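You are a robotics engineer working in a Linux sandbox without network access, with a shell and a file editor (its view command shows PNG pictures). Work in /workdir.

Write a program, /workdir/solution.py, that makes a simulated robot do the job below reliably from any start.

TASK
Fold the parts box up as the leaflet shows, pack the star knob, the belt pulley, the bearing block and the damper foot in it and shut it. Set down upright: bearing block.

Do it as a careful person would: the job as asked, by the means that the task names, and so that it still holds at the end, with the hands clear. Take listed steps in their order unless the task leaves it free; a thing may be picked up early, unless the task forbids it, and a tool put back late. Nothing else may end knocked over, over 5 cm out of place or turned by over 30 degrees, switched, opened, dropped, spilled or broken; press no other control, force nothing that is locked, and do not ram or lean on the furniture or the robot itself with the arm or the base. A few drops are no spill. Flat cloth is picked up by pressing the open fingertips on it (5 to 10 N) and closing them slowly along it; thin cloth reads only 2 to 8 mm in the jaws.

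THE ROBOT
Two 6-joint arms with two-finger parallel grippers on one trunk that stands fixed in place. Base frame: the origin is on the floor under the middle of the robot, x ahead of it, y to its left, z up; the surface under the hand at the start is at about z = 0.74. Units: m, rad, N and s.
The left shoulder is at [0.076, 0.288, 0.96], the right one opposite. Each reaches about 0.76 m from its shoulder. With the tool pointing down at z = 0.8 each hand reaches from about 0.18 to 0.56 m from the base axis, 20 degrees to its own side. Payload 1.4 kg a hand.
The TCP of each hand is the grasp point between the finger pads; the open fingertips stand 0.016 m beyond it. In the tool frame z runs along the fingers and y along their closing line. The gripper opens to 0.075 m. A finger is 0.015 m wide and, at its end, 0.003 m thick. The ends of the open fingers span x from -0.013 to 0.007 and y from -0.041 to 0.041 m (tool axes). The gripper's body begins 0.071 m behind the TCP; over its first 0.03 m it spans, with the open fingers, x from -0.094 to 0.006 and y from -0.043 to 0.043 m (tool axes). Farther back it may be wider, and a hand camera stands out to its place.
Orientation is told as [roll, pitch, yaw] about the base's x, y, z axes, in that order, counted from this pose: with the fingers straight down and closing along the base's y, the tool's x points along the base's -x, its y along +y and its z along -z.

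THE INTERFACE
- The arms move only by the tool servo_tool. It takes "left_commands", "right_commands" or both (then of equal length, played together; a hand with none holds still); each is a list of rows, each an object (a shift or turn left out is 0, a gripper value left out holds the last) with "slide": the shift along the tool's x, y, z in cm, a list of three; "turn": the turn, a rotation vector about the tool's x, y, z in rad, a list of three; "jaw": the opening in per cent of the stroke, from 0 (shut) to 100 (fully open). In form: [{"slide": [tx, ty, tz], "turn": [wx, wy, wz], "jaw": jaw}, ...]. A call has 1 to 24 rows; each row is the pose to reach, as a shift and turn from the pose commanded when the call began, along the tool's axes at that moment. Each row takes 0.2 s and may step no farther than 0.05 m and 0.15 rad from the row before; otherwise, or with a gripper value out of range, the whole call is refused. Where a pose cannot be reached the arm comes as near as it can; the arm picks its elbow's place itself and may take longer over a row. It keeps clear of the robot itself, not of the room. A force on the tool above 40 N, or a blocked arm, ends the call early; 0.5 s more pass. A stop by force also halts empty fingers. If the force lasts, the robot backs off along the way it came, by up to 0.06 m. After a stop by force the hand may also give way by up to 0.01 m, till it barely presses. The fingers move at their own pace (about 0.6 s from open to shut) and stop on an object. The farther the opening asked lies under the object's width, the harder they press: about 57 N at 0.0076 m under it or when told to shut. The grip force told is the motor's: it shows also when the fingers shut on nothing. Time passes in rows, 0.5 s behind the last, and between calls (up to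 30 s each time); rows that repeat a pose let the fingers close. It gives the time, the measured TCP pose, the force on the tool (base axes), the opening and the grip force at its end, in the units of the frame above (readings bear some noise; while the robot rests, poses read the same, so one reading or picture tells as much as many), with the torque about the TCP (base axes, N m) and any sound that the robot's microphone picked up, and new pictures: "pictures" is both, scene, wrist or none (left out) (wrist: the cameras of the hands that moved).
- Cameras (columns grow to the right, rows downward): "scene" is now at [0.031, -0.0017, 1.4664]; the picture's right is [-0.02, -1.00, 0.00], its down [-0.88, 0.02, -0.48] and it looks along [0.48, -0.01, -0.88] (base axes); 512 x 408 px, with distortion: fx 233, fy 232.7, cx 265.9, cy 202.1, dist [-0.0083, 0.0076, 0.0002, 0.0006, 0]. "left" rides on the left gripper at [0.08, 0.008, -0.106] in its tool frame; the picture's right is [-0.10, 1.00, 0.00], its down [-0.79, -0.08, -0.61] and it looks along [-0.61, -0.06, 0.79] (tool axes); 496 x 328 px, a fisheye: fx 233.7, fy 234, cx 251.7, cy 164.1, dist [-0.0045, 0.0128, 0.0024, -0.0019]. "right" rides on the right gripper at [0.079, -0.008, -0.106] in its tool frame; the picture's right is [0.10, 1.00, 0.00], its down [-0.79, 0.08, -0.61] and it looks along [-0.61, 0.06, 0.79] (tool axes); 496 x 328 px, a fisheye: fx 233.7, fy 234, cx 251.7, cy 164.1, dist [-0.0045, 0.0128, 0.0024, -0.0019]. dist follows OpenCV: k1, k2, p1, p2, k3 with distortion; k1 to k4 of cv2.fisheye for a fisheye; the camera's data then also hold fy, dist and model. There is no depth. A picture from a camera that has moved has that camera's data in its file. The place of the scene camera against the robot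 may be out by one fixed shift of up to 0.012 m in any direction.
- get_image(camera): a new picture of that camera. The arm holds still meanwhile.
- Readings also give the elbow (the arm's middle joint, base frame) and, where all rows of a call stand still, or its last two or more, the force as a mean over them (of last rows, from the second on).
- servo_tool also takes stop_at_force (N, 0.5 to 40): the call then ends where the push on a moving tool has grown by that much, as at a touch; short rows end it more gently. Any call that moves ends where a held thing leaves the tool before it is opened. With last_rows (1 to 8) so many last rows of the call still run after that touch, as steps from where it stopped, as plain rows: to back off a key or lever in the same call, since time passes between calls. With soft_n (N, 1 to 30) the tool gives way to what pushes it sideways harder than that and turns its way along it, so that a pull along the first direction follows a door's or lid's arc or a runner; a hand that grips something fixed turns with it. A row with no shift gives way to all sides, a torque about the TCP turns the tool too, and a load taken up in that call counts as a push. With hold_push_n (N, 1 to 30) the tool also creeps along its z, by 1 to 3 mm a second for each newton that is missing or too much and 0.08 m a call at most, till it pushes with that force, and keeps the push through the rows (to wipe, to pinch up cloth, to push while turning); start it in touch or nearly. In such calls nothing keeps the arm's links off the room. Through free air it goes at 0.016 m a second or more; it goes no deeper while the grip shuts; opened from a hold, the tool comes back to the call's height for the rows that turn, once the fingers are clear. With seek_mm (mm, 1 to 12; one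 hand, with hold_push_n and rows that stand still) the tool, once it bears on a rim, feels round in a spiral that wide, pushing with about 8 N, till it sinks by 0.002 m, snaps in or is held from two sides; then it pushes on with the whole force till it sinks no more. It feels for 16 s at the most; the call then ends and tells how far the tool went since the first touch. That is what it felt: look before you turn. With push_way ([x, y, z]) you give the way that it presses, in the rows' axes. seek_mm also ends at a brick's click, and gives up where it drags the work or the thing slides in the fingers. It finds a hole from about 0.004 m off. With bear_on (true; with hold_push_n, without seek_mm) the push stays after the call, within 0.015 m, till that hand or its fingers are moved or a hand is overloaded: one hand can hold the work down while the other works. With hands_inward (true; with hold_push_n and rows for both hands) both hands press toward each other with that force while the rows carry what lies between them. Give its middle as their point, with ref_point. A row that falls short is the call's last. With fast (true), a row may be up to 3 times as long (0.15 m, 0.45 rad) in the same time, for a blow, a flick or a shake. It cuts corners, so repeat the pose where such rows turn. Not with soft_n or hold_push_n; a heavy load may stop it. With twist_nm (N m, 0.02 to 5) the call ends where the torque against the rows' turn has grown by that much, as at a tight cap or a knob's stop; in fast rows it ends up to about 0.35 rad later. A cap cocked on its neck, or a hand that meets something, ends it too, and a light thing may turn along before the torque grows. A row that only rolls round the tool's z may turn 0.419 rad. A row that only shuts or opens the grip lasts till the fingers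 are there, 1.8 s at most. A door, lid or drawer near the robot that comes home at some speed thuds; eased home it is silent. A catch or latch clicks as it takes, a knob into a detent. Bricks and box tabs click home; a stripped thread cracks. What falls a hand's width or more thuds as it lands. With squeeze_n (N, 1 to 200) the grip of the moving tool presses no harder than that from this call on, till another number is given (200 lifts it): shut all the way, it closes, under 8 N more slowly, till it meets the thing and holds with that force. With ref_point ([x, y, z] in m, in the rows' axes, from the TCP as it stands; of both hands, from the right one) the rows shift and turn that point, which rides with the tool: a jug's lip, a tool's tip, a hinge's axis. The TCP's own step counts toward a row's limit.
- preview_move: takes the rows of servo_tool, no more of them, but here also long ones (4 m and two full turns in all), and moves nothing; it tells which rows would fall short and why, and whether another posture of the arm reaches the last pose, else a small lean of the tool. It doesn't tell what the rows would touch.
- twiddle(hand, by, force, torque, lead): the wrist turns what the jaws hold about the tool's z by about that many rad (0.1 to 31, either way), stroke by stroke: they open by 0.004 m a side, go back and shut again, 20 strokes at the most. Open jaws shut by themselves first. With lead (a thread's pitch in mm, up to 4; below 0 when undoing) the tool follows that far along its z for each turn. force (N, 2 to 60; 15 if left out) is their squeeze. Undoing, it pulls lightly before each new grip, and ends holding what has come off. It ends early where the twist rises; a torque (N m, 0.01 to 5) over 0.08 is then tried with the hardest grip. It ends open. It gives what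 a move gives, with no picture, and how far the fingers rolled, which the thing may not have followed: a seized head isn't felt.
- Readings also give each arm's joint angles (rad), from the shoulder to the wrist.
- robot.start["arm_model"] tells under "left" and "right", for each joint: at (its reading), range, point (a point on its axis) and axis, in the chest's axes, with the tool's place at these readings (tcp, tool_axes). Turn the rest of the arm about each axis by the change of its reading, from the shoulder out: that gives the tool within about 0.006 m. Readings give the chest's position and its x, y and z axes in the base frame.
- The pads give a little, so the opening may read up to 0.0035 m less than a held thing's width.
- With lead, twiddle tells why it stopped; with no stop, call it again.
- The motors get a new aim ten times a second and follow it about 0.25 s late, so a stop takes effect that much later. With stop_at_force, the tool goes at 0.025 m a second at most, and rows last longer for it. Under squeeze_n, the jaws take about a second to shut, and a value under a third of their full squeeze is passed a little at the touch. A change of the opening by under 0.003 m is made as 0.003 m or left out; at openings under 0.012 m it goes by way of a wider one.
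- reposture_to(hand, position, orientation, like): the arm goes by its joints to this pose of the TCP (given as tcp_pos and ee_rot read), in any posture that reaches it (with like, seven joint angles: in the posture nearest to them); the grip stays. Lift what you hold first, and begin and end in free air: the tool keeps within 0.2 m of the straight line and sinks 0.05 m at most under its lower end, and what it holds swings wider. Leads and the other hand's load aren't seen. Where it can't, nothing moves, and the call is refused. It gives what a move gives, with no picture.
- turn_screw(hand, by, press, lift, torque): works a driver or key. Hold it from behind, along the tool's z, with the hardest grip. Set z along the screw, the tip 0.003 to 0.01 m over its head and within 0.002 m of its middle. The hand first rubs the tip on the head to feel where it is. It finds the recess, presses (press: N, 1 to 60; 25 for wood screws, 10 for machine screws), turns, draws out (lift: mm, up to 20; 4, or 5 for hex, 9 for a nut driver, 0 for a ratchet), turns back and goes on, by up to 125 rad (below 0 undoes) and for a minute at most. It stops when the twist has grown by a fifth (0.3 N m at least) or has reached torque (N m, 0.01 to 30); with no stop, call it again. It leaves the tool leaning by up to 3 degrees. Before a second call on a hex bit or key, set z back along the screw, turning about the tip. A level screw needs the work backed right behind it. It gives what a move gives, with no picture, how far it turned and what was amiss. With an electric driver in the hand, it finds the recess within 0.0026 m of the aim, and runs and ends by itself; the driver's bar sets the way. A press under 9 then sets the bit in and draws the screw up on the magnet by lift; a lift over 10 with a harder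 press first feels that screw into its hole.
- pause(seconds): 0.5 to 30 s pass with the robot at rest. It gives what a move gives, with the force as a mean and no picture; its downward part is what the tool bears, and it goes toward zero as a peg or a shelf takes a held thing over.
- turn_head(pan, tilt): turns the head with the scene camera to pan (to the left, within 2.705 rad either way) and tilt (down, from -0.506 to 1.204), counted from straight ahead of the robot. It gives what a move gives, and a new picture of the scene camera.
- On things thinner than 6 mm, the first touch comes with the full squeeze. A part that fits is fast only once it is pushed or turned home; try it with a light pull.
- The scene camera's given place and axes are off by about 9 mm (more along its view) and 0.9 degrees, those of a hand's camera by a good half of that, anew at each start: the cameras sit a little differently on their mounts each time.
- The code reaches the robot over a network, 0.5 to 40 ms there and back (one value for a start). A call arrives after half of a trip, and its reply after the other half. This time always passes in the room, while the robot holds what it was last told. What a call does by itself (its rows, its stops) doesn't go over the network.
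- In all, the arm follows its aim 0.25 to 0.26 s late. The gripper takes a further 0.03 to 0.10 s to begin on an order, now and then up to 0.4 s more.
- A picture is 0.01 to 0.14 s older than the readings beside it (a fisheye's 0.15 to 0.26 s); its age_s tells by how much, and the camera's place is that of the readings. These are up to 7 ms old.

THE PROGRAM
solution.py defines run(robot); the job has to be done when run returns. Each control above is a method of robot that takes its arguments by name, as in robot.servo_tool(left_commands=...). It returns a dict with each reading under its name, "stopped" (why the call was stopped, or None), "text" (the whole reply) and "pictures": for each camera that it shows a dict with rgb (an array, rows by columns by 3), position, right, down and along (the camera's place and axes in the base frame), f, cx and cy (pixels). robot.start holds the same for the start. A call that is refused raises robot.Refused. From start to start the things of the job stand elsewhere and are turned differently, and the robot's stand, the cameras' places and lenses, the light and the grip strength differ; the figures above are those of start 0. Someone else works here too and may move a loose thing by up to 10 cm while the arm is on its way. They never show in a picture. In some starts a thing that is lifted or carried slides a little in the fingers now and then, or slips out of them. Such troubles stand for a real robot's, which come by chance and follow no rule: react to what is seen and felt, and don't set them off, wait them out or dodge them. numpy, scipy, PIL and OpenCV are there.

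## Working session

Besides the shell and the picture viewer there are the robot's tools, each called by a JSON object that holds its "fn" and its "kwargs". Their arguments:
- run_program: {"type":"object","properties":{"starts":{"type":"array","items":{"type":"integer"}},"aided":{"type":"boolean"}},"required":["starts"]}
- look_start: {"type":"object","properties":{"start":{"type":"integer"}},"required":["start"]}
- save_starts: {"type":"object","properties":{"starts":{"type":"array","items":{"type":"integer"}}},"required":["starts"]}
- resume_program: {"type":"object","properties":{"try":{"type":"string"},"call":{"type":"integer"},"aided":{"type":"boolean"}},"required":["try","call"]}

Start 0 reads:
clock: 0.0
left_tcp_pos: [0.3258, 0.0778, 0.9528]
left_ee_rot: [0.002, -0.007, -0.005]
left_wrist_force: [0.0, -0.2, -1.0]
left_wrist_torque: [-0.01, 0.01, -0.02]
left_finger_gap: 0.0749
left_grasp_force: 0.0
left_joint angles: [0.625, 0.422, 0.0, 1.417, 1.297, 1.576, 0.62]
left_elbow: [0.164, 0.225, 1.2008]
right_tcp_pos: [0.2886, -0.1677, 1.0128]
right_ee_rot: [0.007, -0.002, 0.005]
right_wrist_force: [-0.3, -0.9, 0.6]
right_wrist_torque: [0.03, 0.02, 0.03]
right_finger_gap: 0.0749
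right_grasp_force: 0.0
right_joint angles: [0.45, 0.12, 0.0, 1.566, 1.45, 1.566, 0.445]
right_elbow: [0.107, -0.277, 1.2221]
chest position: [0.0001, 0.0001, 0.9599]
chest axes: [[1.0, 0.0, 0.0], [0.0, 1.0, 0.0], [0.0, 0.0, 1.0]]
head pan, tilt: [-0.023, 1.07]
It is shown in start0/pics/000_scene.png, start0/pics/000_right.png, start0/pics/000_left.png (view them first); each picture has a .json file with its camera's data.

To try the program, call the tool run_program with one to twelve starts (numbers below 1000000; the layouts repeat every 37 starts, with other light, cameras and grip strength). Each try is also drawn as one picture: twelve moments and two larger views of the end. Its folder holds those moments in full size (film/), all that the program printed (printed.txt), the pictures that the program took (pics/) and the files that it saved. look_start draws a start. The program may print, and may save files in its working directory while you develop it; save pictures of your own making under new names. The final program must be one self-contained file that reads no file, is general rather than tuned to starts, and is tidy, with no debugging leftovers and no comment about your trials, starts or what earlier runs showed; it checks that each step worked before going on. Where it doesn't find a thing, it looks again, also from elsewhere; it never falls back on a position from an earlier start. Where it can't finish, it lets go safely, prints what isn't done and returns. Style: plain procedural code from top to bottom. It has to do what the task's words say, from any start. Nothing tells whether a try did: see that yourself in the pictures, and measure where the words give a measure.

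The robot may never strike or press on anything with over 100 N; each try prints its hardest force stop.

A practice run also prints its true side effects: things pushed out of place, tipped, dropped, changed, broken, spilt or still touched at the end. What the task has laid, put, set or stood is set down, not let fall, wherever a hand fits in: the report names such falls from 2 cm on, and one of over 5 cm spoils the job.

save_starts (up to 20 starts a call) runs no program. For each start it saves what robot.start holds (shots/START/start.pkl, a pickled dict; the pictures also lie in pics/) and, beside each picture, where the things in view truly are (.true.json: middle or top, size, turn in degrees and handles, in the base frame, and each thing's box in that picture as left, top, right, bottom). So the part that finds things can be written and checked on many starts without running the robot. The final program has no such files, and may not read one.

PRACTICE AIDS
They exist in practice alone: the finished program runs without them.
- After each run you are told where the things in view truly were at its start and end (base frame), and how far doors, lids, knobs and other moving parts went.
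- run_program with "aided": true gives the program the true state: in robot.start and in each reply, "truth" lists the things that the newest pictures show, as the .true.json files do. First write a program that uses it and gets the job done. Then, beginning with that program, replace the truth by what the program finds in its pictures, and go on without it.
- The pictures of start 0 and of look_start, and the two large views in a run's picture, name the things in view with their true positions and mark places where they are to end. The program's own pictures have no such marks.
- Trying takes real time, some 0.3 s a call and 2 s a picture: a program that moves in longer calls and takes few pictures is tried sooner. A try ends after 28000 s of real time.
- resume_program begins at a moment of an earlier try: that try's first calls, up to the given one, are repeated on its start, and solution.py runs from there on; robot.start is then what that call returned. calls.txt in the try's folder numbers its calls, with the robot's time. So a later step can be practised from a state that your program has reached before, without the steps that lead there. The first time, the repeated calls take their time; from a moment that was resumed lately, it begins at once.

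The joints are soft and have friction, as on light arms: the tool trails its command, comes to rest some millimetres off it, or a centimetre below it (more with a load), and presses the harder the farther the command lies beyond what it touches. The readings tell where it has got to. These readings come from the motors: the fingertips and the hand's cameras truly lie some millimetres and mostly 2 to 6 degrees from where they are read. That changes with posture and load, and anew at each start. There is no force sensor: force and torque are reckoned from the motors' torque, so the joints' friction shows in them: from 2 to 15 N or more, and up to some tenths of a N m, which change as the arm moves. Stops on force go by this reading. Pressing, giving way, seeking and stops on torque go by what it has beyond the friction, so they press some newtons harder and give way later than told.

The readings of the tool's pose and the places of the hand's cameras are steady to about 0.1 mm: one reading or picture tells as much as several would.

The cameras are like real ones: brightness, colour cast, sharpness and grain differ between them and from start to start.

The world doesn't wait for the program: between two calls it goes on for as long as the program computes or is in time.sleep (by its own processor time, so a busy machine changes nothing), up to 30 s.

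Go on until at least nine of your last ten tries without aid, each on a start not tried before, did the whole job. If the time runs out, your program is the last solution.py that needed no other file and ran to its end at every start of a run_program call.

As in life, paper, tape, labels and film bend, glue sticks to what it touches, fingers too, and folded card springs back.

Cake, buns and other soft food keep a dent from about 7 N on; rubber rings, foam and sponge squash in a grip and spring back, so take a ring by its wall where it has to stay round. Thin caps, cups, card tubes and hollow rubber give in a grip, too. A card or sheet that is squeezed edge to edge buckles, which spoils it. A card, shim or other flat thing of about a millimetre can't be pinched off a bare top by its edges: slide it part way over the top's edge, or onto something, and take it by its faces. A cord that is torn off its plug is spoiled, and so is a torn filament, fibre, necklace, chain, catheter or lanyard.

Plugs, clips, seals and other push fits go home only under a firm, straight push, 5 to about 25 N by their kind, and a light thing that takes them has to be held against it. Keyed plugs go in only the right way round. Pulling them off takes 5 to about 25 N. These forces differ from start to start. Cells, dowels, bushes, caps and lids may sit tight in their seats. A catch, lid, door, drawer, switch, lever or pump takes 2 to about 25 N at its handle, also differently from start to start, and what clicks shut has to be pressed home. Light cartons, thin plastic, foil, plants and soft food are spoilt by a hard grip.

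```bash
cd /workdir; ls -laR . | head -50; for f in start0/pics/*.json; do echo $f; cat $f; echo; done; nproc; free -g; python3 -c "import cv2, scipy, numpy; print(cv2.__version__, scipy.__version__, numpy.__version__)"; pip list 2>/dev/null
```

```text
.:
total 16
drwxr-xr-x  4 agent agent 4096 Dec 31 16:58 .
drwxr-xr-x 22 root  root  4096 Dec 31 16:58 ..
drwxr-xr-x  2 agent agent 4096 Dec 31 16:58 pics
drwxr-xr-x  3 agent agent 4096 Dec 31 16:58 start0

./pics:
total 8
drwxr-xr-x 2 agent agent 4096 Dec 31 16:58 .
drwxr-xr-x 4 agent agent 4096 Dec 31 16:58 ..

./start0:
total 12
drwxr-xr-x 3 agent agent 4096 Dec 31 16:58 .
drwxr-xr-x 4 agent agent 4096 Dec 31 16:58 ..
drwxr-xr-x 2 agent agent 4096 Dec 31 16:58 pics

./start0/pics:
total 804
drwxr-xr-x 2 agent agent   4096 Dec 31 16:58 .
drwxr-xr-x 3 agent agent   4096 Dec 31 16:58 ..
-rw-r--r-- 1 agent agent    273 Jan  1  1970 000_left.json
-rw-r--r-- 1 agent agent 256385 Jan  1  1970 000_left.png
-rw-r--r-- 1 agent agent    276 Jan  1  1970 000_right.json
-rw-r--r-- 1 agent agent 223883 Jan  1  1970 000_right.png
-rw-r--r-- 1 agent agent    277 Jan  1  1970 000_scene.json
-rw-r--r-- 1 agent agent 316480 Jan  1  1970 000_scene.png
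start0/pics/000_left.json
{"position": [0.2461, 0.086, 1.059], "right": [0.1018, 0.9948, 0.0028], "down": [0.7825, -0.0818, 0.6173], "along": [0.6143, -0.0606, -0.7868], "f": 233.7, "cx": 251.7, "cy": 164.1, "fy": 234.0, "dist": [-0.0045, 0.0128, 0.0024, -0.0019], "model": "fisheye", "age_s": 0.25}
start0/pics/000_right.json
{"position": [0.2082, -0.1773, 1.1196], "right": [-0.1028, 0.9947, 0.0078], "down": [0.7859, 0.0764, 0.6136], "along": [0.6098, 0.0692, -0.7896], "f": 233.7, "cx": 251.7, "cy": 164.1, "fy": 234.0, "dist": [-0.0045, 0.0128, 0.0024, -0.0019], "model": "fisheye", "age_s": 0.207}
start0/pics/000_scene.json
{"position": [0.031, -0.0017, 1.4664], "right": [-0.0225, -0.9997, 0.0], "down": [-0.8766, 0.0197, -0.4807], "along": [0.4806, -0.0108, -0.8769], "f": 233.0, "cx": 265.9, "cy": 202.1, "fy": 232.7, "dist": [-0.0083, 0.0076, 0.0002, 0.0006, 0], "model": "radial", "age_s": 0.024}
2
               total        used        free      shared  buff/cache   available
Mem:               3           0           3           0           0           3
Swap:              0           0           0
4.12.0 1.16.1 2.3.5
```

View /workdir/start0/pics/000_scene.png

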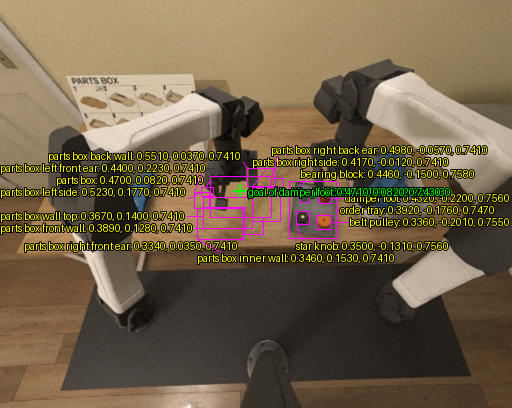

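View /workdir/start0/pics/000_left.png

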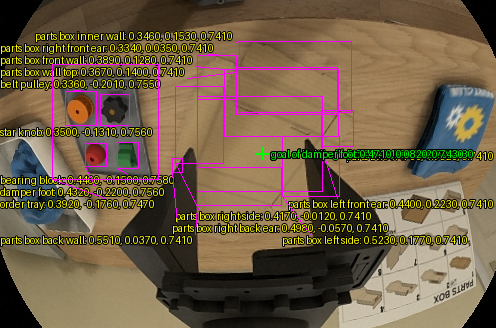

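View /workdir/start0/pics/000_right.png

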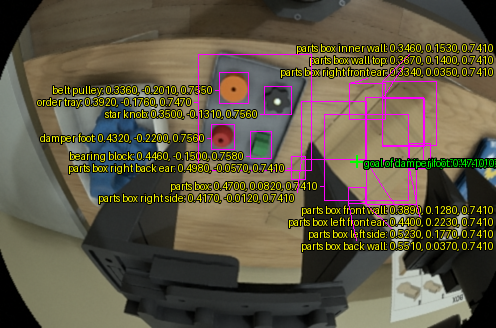

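{"fn": "save_starts", "kwargs": {"starts": [0,1,2,3,4,5,6,7,8,9,10,11,12,13,14,15,16,17,18,19]}}

```text
shots/0: start.pkl, pics/000_scene.true.json, pics/000_right.true.json, pics/000_left.true.json
shots/1: start.pkl, pics/000_scene.true.json, pics/000_right.true.json, pics/000_left.true.json
shots/2: start.pkl, pics/000_scene.true.json, pics/000_right.true.json, pics/000_left.true.json
shots/3: start.pkl, pics/000_scene.true.json, pics/000_right.true.json, pics/000_left.true.json
shots/4: start.pkl, pics/000_scene.true.json, pics/000_right.true.json, pics/000_left.true.json
shots/5: start.pkl, pics/000_scene.true.json, pics/000_right.true.json, pics/000_left.true.json
shots/6: start.pkl, pics/000_scene.true.json, pics/000_right.true.json, pics/000_left.true.json
shots/7: start.pkl, pics/000_scene.true.json, pics/000_right.true.json, pics/000_left.true.json
shots/8: start.pkl, pics/000_scene.true.json, pics/000_right.true.json, pics/000_left.true.json
shots/9: start.pkl, pics/000_scene.true.json, pics/000_right.true.json, pics/000_left.true.json
shots/10: start.pkl, pics/000_scene.true.json, pics/000_right.true.json, pics/000_left.true.json
shots/11: start.pkl, pics/000_scene.true.json, pics/000_right.true.json, pics/000_left.true.json
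shots/12: start.pkl, pics/000_scene.true.json, pics/000_right.true.json, pics/000_left.true.json
shots/13: start.pkl, pics/000_scene.true.json, pics/000_right.true.json, pics/000_left.true.json
shots/14: start.pkl, pics/000_scene.true.json, pics/000_right.true.json, pics/000_left.true.json
shots/15: start.pkl, pics/000_scene.true.json, pics/000_right.true.json, pics/000_left.true.json
shots/16: start.pkl, pics/000_scene.true.json, pics/000_right.true.json, pics/000_left.true.json
shots/17: start.pkl, pics/000_scene.true.json, pics/000_right.true.json, pics/000_left.true.json
shots/18: start.pkl, pics/000_scene.true.json, pics/000_right.true.json, pics/000_left.true.json
shots/19: start.pkl, pics/000_scene.true.json, pics/000_right.true.json, pics/000_left.true.json
```

{"fn": "look_start", "kwargs": {"start": 1}}

```text
clock: 0.0
left_tcp_pos: [0.3228, 0.0891, 0.954]
left_ee_rot: [0.002, -0.005, -0.005]
left_wrist_force: [-1.0, 0.6, 0.4]
left_wrist_torque: [0.0, 0.0, 0.0]
left_finger_gap: 0.075
left_grasp_force: 0.1
left_joint angles: [0.604, 0.387, 0.0, 1.463, 1.288, 1.574, 0.599]
left_elbow: [0.1592, 0.2319, 1.204]
right_tcp_pos: [0.3007, -0.147, 0.9825]
right_ee_rot: [-0.002, -0.005, 0.003]
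right_wrist_force: [-0.4, 0.2, -0.3]
right_wrist_torque: [-0.02, 0.01, -0.03]
right_finger_gap: 0.075
right_grasp_force: 0.1
right_joint angles: [0.496, 0.192, 0.0, 1.604, 1.342, 1.574, 0.492]
right_elbow: [0.1222, -0.266, 1.219]
chest position: [0.0, 0.0001, 0.9602]
chest axes: [[1.0, 0.0, 0.0], [0.0, 1.0, 0.0], [0.0, 0.0, 1.0]]
head pan, tilt: [-0.01, 1.07]
pictures: runs/002_start1/pics/000_scene.png, runs/002_start1/pics/000_right.png, runs/002_start1/pics/000_left.png
```

```bash
cd /workdir; ls -R shots/0; cat shots/0/pics/000_scene.true.json; python3 -c "
import pickle
d=pickle.load(open('shots/0/start.pkl','rb'))
for k,v in d.items():
    if k=='pictures':
        for c,p in v.items(): print(c,{a:(b if a!='rgb' else b.shape) for a,b in p.items()})
    else: print(k,v)
"
```

```text
shots/0:
pics
start.pkl

shots/0/pics:
000_left.json
000_left.png
000_left.true.json
000_right.json
000_right.png
000_right.true.json
000_scene.json
000_scene.png
000_scene.true.json
{"time_s": 0.0, "things": [{"name": "parts box", "centre": [0.47, 0.082, 0.741], "size": [0.173, 0.143, 0.003], "yaw": -119.0, "tilt": 0, "foot_top_z": [0.74, 0.743], "box": [210, 176, 271, 217]}, {"name": "star knob", "centre": [0.35, -0.131, 0.756], "size": [0.044, 0.04, 0.024], "yaw": -101.0, "tilt": 0, "foot_top_z": [0.744, 0.768], "box": [296, 211, 309, 224]}, {"name": "parts box inside", "top": [0.471, 0.082, 0.743], "size": [0.146, 0.106], "yaw": -119.0}, {"name": "belt pulley", "centre": [0.336, -0.201, 0.755], "size": [0.044, 0.044, 0.022], "yaw": -101.0, "tilt": 0, "foot_top_z": [0.744, 0.766], "box": [316, 215, 331, 229]}, {"name": "bearing block", "centre": [0.446, -0.15, 0.758], "size": [0.05, 0.026, 0.028], "yaw": -11.0, "tilt": 0, "foot_top_z": [0.744, 0.772], "box": [300, 189, 309, 202]},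 {"name": "damper foot", "centre": [0.432, -0.22, 0.756], "size": [0.042, 0.042, 0.024], "yaw": -101.0, "tilt": 0, "foot_top_z": [0.744, 0.768], "box": [319, 191, 331, 203]}, {"name": "parts box right front ear", "centre": [0.334, 0.035, 0.741], "handles": [[0.318, 0.049, 0.741]], "moves": "turns", "axis": [0.49, 0.87, 0.0], "pivot": [0.357, 0.021, 0.741], "now": -0.0, "shut_open": [90.0, 0.0], "box": [244, 217, 263, 234]}, {"name": "parts box wall top", "centre": [0.367, 0.14, 0.741], "moves": "turns", "axis": [0.49, 0.87, 0.0], "pivot": [0.37, 0.139, 0.741], "now": -0.0, "shut_open": [90.0, 0.0], "box": [203, 207, 244, 228]}, {"name": "parts box inner wall", "centre": [0.346, 0.153, 0.741], "handles": [[0.334, 0.159, 0.741]], "moves": "turns", "axis": [0.49, 0.87, 0.0], "pivot": [0.364, 0.142, 0.741], "now": 0.0, "shut_open": [90.0, 0.0], "box": [197, 208, 243, 239]}, {"name": "parts box front wall", "centre": [0.389, 0.128, 0.741], "moves": "turns", "axis": [0.49, 0.87, 0.0], "pivot": [0.408, 0.118, 0.741], "now": -0.0, "shut_open": [90.0, 0.0], "box": [203, 197, 252, 228]}, {"name": "parts box right side", "centre": [0.417, -0.012, 0.741], "moves": "turns", "axis": [-0.87, 0.49, 0.0], "pivot": [0.428, 0.007, 0.741], "now": 0.0, "shut_open": [90.0, 0.0], "box": [252, 187, 280, 221]}, {"name": "parts box left front ear", "centre": [0.44, 0.223, 0.741], "handles": [[0.417, 0.226, 0.741]], "moves": "turns", "axis": [0.49, 0.87, 0.0], "pivot": [0.464, 0.211, 0.741], "now": -0.0, "shut_open": [90.0, 0.0], "box": [194, 192, 209, 208]}, {"name": "order tray", "centre": [0.392, -0.176, 0.747], "size": [0.15, 0.2, 0.014], "yaw": -101.0, "tilt": 0, "foot_top_z": [0.74, 0.754], "box": [289, 181, 336, 238]}, {"name": "parts box right back ear", "centre": [0.498, -0.057, 0.741], "handles":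 [[0.516, -0.062, 0.741]], "moves": "turns", "axis": [-0.49, -0.87, 0.0], "pivot": [0.476, -0.046, 0.741], "now": 0.0, "shut_open": [90.0, 0.0], "box": [271, 178, 283, 191]}, {"name": "parts box left side", "centre": [0.523, 0.177, 0.741], "moves": "turns", "axis": [0.87, -0.49, 0.0], "pivot": [0.512, 0.158, 0.741], "now": 0.0, "shut_open": [90.0, 0.0], "box": [201, 187, 213, 196]}, {"name": "parts box back wall", "centre": [0.551, 0.037, 0.741], "moves": "turns", "axis": [-0.49, -0.87, 0.0], "pivot": [0.532, 0.047, 0.741], "now": -0.0, "shut_open": [90.0, 0.0], "box": [247, 168, 275, 186]}]}stopped None
text clock: 0.0
left_tcp_pos: [0.3258, 0.0778, 0.9528]
left_ee_rot: [0.002, -0.007, -0.005]
left_wrist_force: [0.0, -0.2, -1.0]
left_wrist_torque: [-0.01, 0.01, -0.02]
left_finger_gap: 0.0749
left_grasp_force: 0.0
left_joint angles: [0.625, 0.422, 0.0, 1.417, 1.297, 1.576, 0.62]
left_elbow: [0.164, 0.225, 1.2008]
right_tcp_pos: [0.2886, -0.1677, 1.0128]
right_ee_rot: [0.007, -0.002, 0.005]
right_wrist_force: [-0.3, -0.9, 0.6]
right_wrist_torque: [0.03, 0.02, 0.03]
right_finger_gap: 0.0749
right_grasp_force: 0.0
right_joint angles: [0.45, 0.12, 0.0, 1.566, 1.45, 1.566, 0.445]
right_elbow: [0.107, -0.277, 1.2221]
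chest position: [0.0001, 0.0001, 0.9599]
chest axes: [[1.0, 0.0, 0.0], [0.0, 1.0, 0.0], [0.0, 0.0, 1.0]]
head pan, tilt: [-0.023, 1.07]
clock 0.0
left_tcp_pos [0.3258, 0.0778, 0.9528]
left_ee_rot [0.002, -0.007, -0.005]
left_wrist_force [0.0, -0.2, -1.0]
left_wrist_torque [-0.01, 0.01, -0.02]
left_finger_gap 0.0749
left_grasp_force 0.0
left_joint angles [0.625, 0.422, 0.0, 1.417, 1.297, 1.576, 0.62]
left_elbow [0.164, 0.225, 1.2008]
right_tcp_pos [0.2886, -0.1677, 1.0128]
right_ee_rot [0.007, -0.002, 0.005]
right_wrist_force [-0.3, -0.9, 0.6]
right_wrist_torque [0.03, 0.02, 0.03]
right_finger_gap 0.0749
right_grasp_force 0.0
right_joint angles [0.45, 0.12, 0.0, 1.566, 1.45, 1.566, 0.445]
right_elbow [0.107, -0.277, 1.2221]
chest position [0.0001, 0.0001, 0.9599]
chest axes [[1.0, 0.0, 0.0], [0.0, 1.0, 0.0], [0.0, 0.0, 1.0]]
head pan, tilt [-0.023, 1.07]
scene {'position': array([ 0.031 , -0.0017,  1.4664]), 'right': array([-0.0225, -0.9997,  0.    ]), 'down': array([-0.8766,  0.0197, -0.4807]), 'along': array([ 0.4806, -0.0108, -0.8769]), 'f': 233.0, 'cx': 265.9, 'cy': 202.1, 'fy': 232.7, 'dist': array([-0.0083,  0.0076,  0.0002,  0.0006,  0.    ]), 'model': 'radial', 'age_s': 0.024, 'rgb': (408, 512, 3)}
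right {'position': array([ 0.2082, -0.1773,  1.1196]), 'right': array([-0.1028,  0.9947,  0.0078]), 'down': array([0.7859, 0.0764, 0.6136]), 'along': array([ 0.6098,  0.0692, -0.7896]), 'f': 233.7, 'cx': 251.7, 'cy': 164.1, 'fy': 234.0, 'dist': array([-0.0045,  0.0128,  0.0024, -0.0019]), 'model': 'fisheye', 'age_s': 0.207, 'rgb': (328, 496, 3)}
left {'position': array([0.2461, 0.086 , 1.059 ]), 'right': array([0.1018, 0.9948, 0.0028]), 'down': array([ 0.7825, -0.0818,  0.6173]), 'along': array([ 0.6143, -0.0606, -0.7868]), 'f': 233.7, 'cx': 251.7, 'cy': 164.1, 'fy': 234.0, 'dist': array([-0.0045,  0.0128,  0.0024, -0.0019]), 'model': 'fisheye', 'age_s': 0.25, 'rgb': (328, 496, 3)}
arm_model {'left': {'at': [0.62465, 0.4222, 0.0, 1.41773, 1.29661, 1.57551, 0.61994], 'range': [[-2.58309, 3.01942], [-1.53589, 2.05949], [0.0, 0.0], [0.03491, 3.05433], [-1.53589, 1.53589], [0.03491, 3.10669], [-2.05949, 2.05949]], 'point': [[0.06, 0.3, -0.0409], [0.0762, 0.2883, 0.0], [0.0762, 0.2883, 0.0], [0.1639, 0.225, 0.2408], [0.3685, 0.0776, 0.2335], [0.4008, 0.0543, 0.1597], [0.369, 0.0774, 0.1242]], 'axis': [[0.0, 0.0, -1.0], [0.5849, 0.8111, 0.0], [0.0, 0.0, 0.0], [0.5849, 0.8111, 0.0], [0.5849, 0.8111, 0.0], [0.8111, -0.5848, 0.0051], [-0.0069, -0.0009, 1.0]], 'slides': [False, False, False, False, False, False, False], 'tcp': [0.3259, 0.0777, -0.0071], 'tool_axes': [[-1.0, 0.0047, -0.0069], [0.0047, 1.0, 0.0009], [0.0069, 0.0009, -1.0]]}, 'right': {'at': [0.4496, 0.12113, 0.0, 1.56539, 1.45089, 1.56539, 0.44454], 'range': [[-2.58309, 3.01942], [-1.53589, 2.05949], [0.0, 0.0], [0.03491, 3.05433], [-1.53589, 1.53589], [0.03491, 3.10669], [-2.05949, 2.05949]], 'point': [[0.06, -0.3, -0.0409], [0.078, -0.2913, 0.0], [0.078, -0.2913, 0.0], [0.1067, -0.2774, 0.2621], [0.3322, -0.1687,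 0.2934], [0.368, -0.1514, 0.2196], [0.3325, -0.1683, 0.1841]], 'axis': [[0.0, 0.0, 1.0], [-0.4345, 0.9007, 0.0], [0.0, 0.0, 0.0], [-0.4345, 0.9007, 0.0], [-0.4345, 0.9007, 0.0], [-0.9006, -0.4345, -0.0043], [0.0015, 0.0067, -1.0]], 'slides': [False, False, False, False, False, False, False], 'tcp': [0.2887, -0.1677, 0.053], 'tool_axes': [[-1.0, -0.0051, -0.0015], [-0.0051, 1.0, 0.0067], [0.0015, 0.0067, -1.0]]}}
```

{"fn": "save_starts", "kwargs": {"starts": [20,21,22,23,24,25,26,27,28,29,30,31,32,33,34,35,36]}}

```text
shots/20: start.pkl, pics/000_scene.true.json, pics/000_right.true.json, pics/000_left.true.json
shots/21: start.pkl, pics/000_scene.true.json, pics/000_right.true.json, pics/000_left.true.json
shots/22: start.pkl, pics/000_scene.true.json, pics/000_right.true.json, pics/000_left.true.json
shots/23: start.pkl, pics/000_scene.true.json, pics/000_right.true.json, pics/000_left.true.json
shots/24: start.pkl, pics/000_scene.true.json, pics/000_right.true.json, pics/000_left.true.json
shots/25: start.pkl, pics/000_scene.true.json, pics/000_right.true.json, pics/000_left.true.json
shots/26: start.pkl, pics/000_scene.true.json, pics/000_right.true.json, pics/000_left.true.json
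shots/27: start.pkl, pics/000_scene.true.json, pics/000_right.true.json, pics/000_left.true.json
shots/28: start.pkl, pics/000_scene.true.json, pics/000_right.true.json, pics/000_left.true.json
shots/29: start.pkl, pics/000_scene.true.json, pics/000_right.true.json, pics/000_left.true.json
shots/30: start.pkl, pics/000_scene.true.json, pics/000_right.true.json, pics/000_left.true.json
shots/31: start.pkl, pics/000_scene.true.json, pics/000_right.true.json, pics/000_left.true.json
shots/32: start.pkl, pics/000_scene.true.json, pics/000_right.true.json, pics/000_left.true.json
shots/33: start.pkl, pics/000_scene.true.json, pics/000_right.true.json, pics/000_left.true.json
shots/34: start.pkl, pics/000_scene.true.json, pics/000_right.true.json, pics/000_left.true.json
shots/35: start.pkl, pics/000_scene.true.json, pics/000_right.true.json, pics/000_left.true.json
shots/36: start.pkl, pics/000_scene.true.json, pics/000_right.true.json, pics/000_left.true.json
```

```bash
cd /workdir; mkdir -p v tools; cat > tools/mont.py <<'EOF'
import sys, cv2, numpy as np
def mont(files, out, cols=3, scale=1.0, labels=None, crop=None):
    ims=[]
    for i,f in enumerate(files):
        im=cv2.imread(f) if isinstance(f,str) else f
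        if crop: im=im[crop[1]:crop[3],crop[0]:crop[2]]
        im=cv2.resize(im,None,fx=scale,fy=scale,interpolation=cv2.INTER_CUBIC if scale>1 else cv2.INTER_AREA)
        lab=labels[i] if labels else (f[-28:] if isinstance(f,str) else '')
        cv2.putText(im,str(lab),(3,12),cv2.FONT_HERSHEY_SIMPLEX,0.4,(0,255,255),1)
        ims.append(im)
    h=max(i.shape[0] for i in ims); w=max(i.shape[1] for i in ims)
    rows=(len(ims)+cols-1)//cols
    M=np.zeros((rows*h,cols*w,3),np.uint8)
    for k,im in enumerate(ims):
        M[(k//cols)*h:(k//cols)*h+im.shape[0],(k%cols)*w:(k%cols)*w+im.shape[1]]=im
    cv2.imwrite(out,M)
if __name__=='__main__':
    mont(sys.argv[4:],sys.argv[1],int(sys.argv[2]),float(sys.argv[3]))
EOF
python3 tools/mont.py v/a.png 2 1.6 shots/0/pics/000_left.png shots/0/pics/000_right.png shots/0/pics/000_scene.png shots/1/pics/000_left.png
python3 - <<'EOF'
import json
for s in range(37):
    T={}
    for c in ['scene','left','right']:
        for t in json.load(open(f'/workdir/shots/{s}/pics/000_{c}.true.json'))['things']:
            T[t['name']]=t
    b=T['parts box']; o=T['order tray']
    print(s,b['centre'],b['size'],b['yaw'],'tray',o['centre'][:2],o['yaw'],[n for n in T if not n.startswith('parts box') and n not in('order tray',)], len(T))
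EOF
```

```text
0 [0.47, 0.082, 0.741] [0.173, 0.143, 0.003] -119.0 tray [0.392, -0.176] -101.0 ['star knob', 'belt pulley', 'bearing block', 'damper foot'] 16
1 [0.495, 0.146, 0.741] [0.173, 0.143, 0.003] 1.0 tray [0.359, -0.162] -88.0 ['star knob', 'belt pulley', 'bearing block', 'damper foot', 'blue t-shirt'] 16
2 [0.272, 0.135, 0.741] [0.173, 0.143, 0.003] -120.0 tray [0.263, -0.116] -103.0 ['star knob', 'belt pulley', 'bearing block', 'damper foot'] 16
3 [0.294, 0.037, 0.741] [0.173, 0.143, 0.003] -89.0 tray [0.38, -0.188] 103.0 ['star knob', 'belt pulley', 'bearing block', 'damper foot'] 16Traceback (most recent call last):
  File "<stdin>", line 7, in <module>
KeyError: 'order tray'
```

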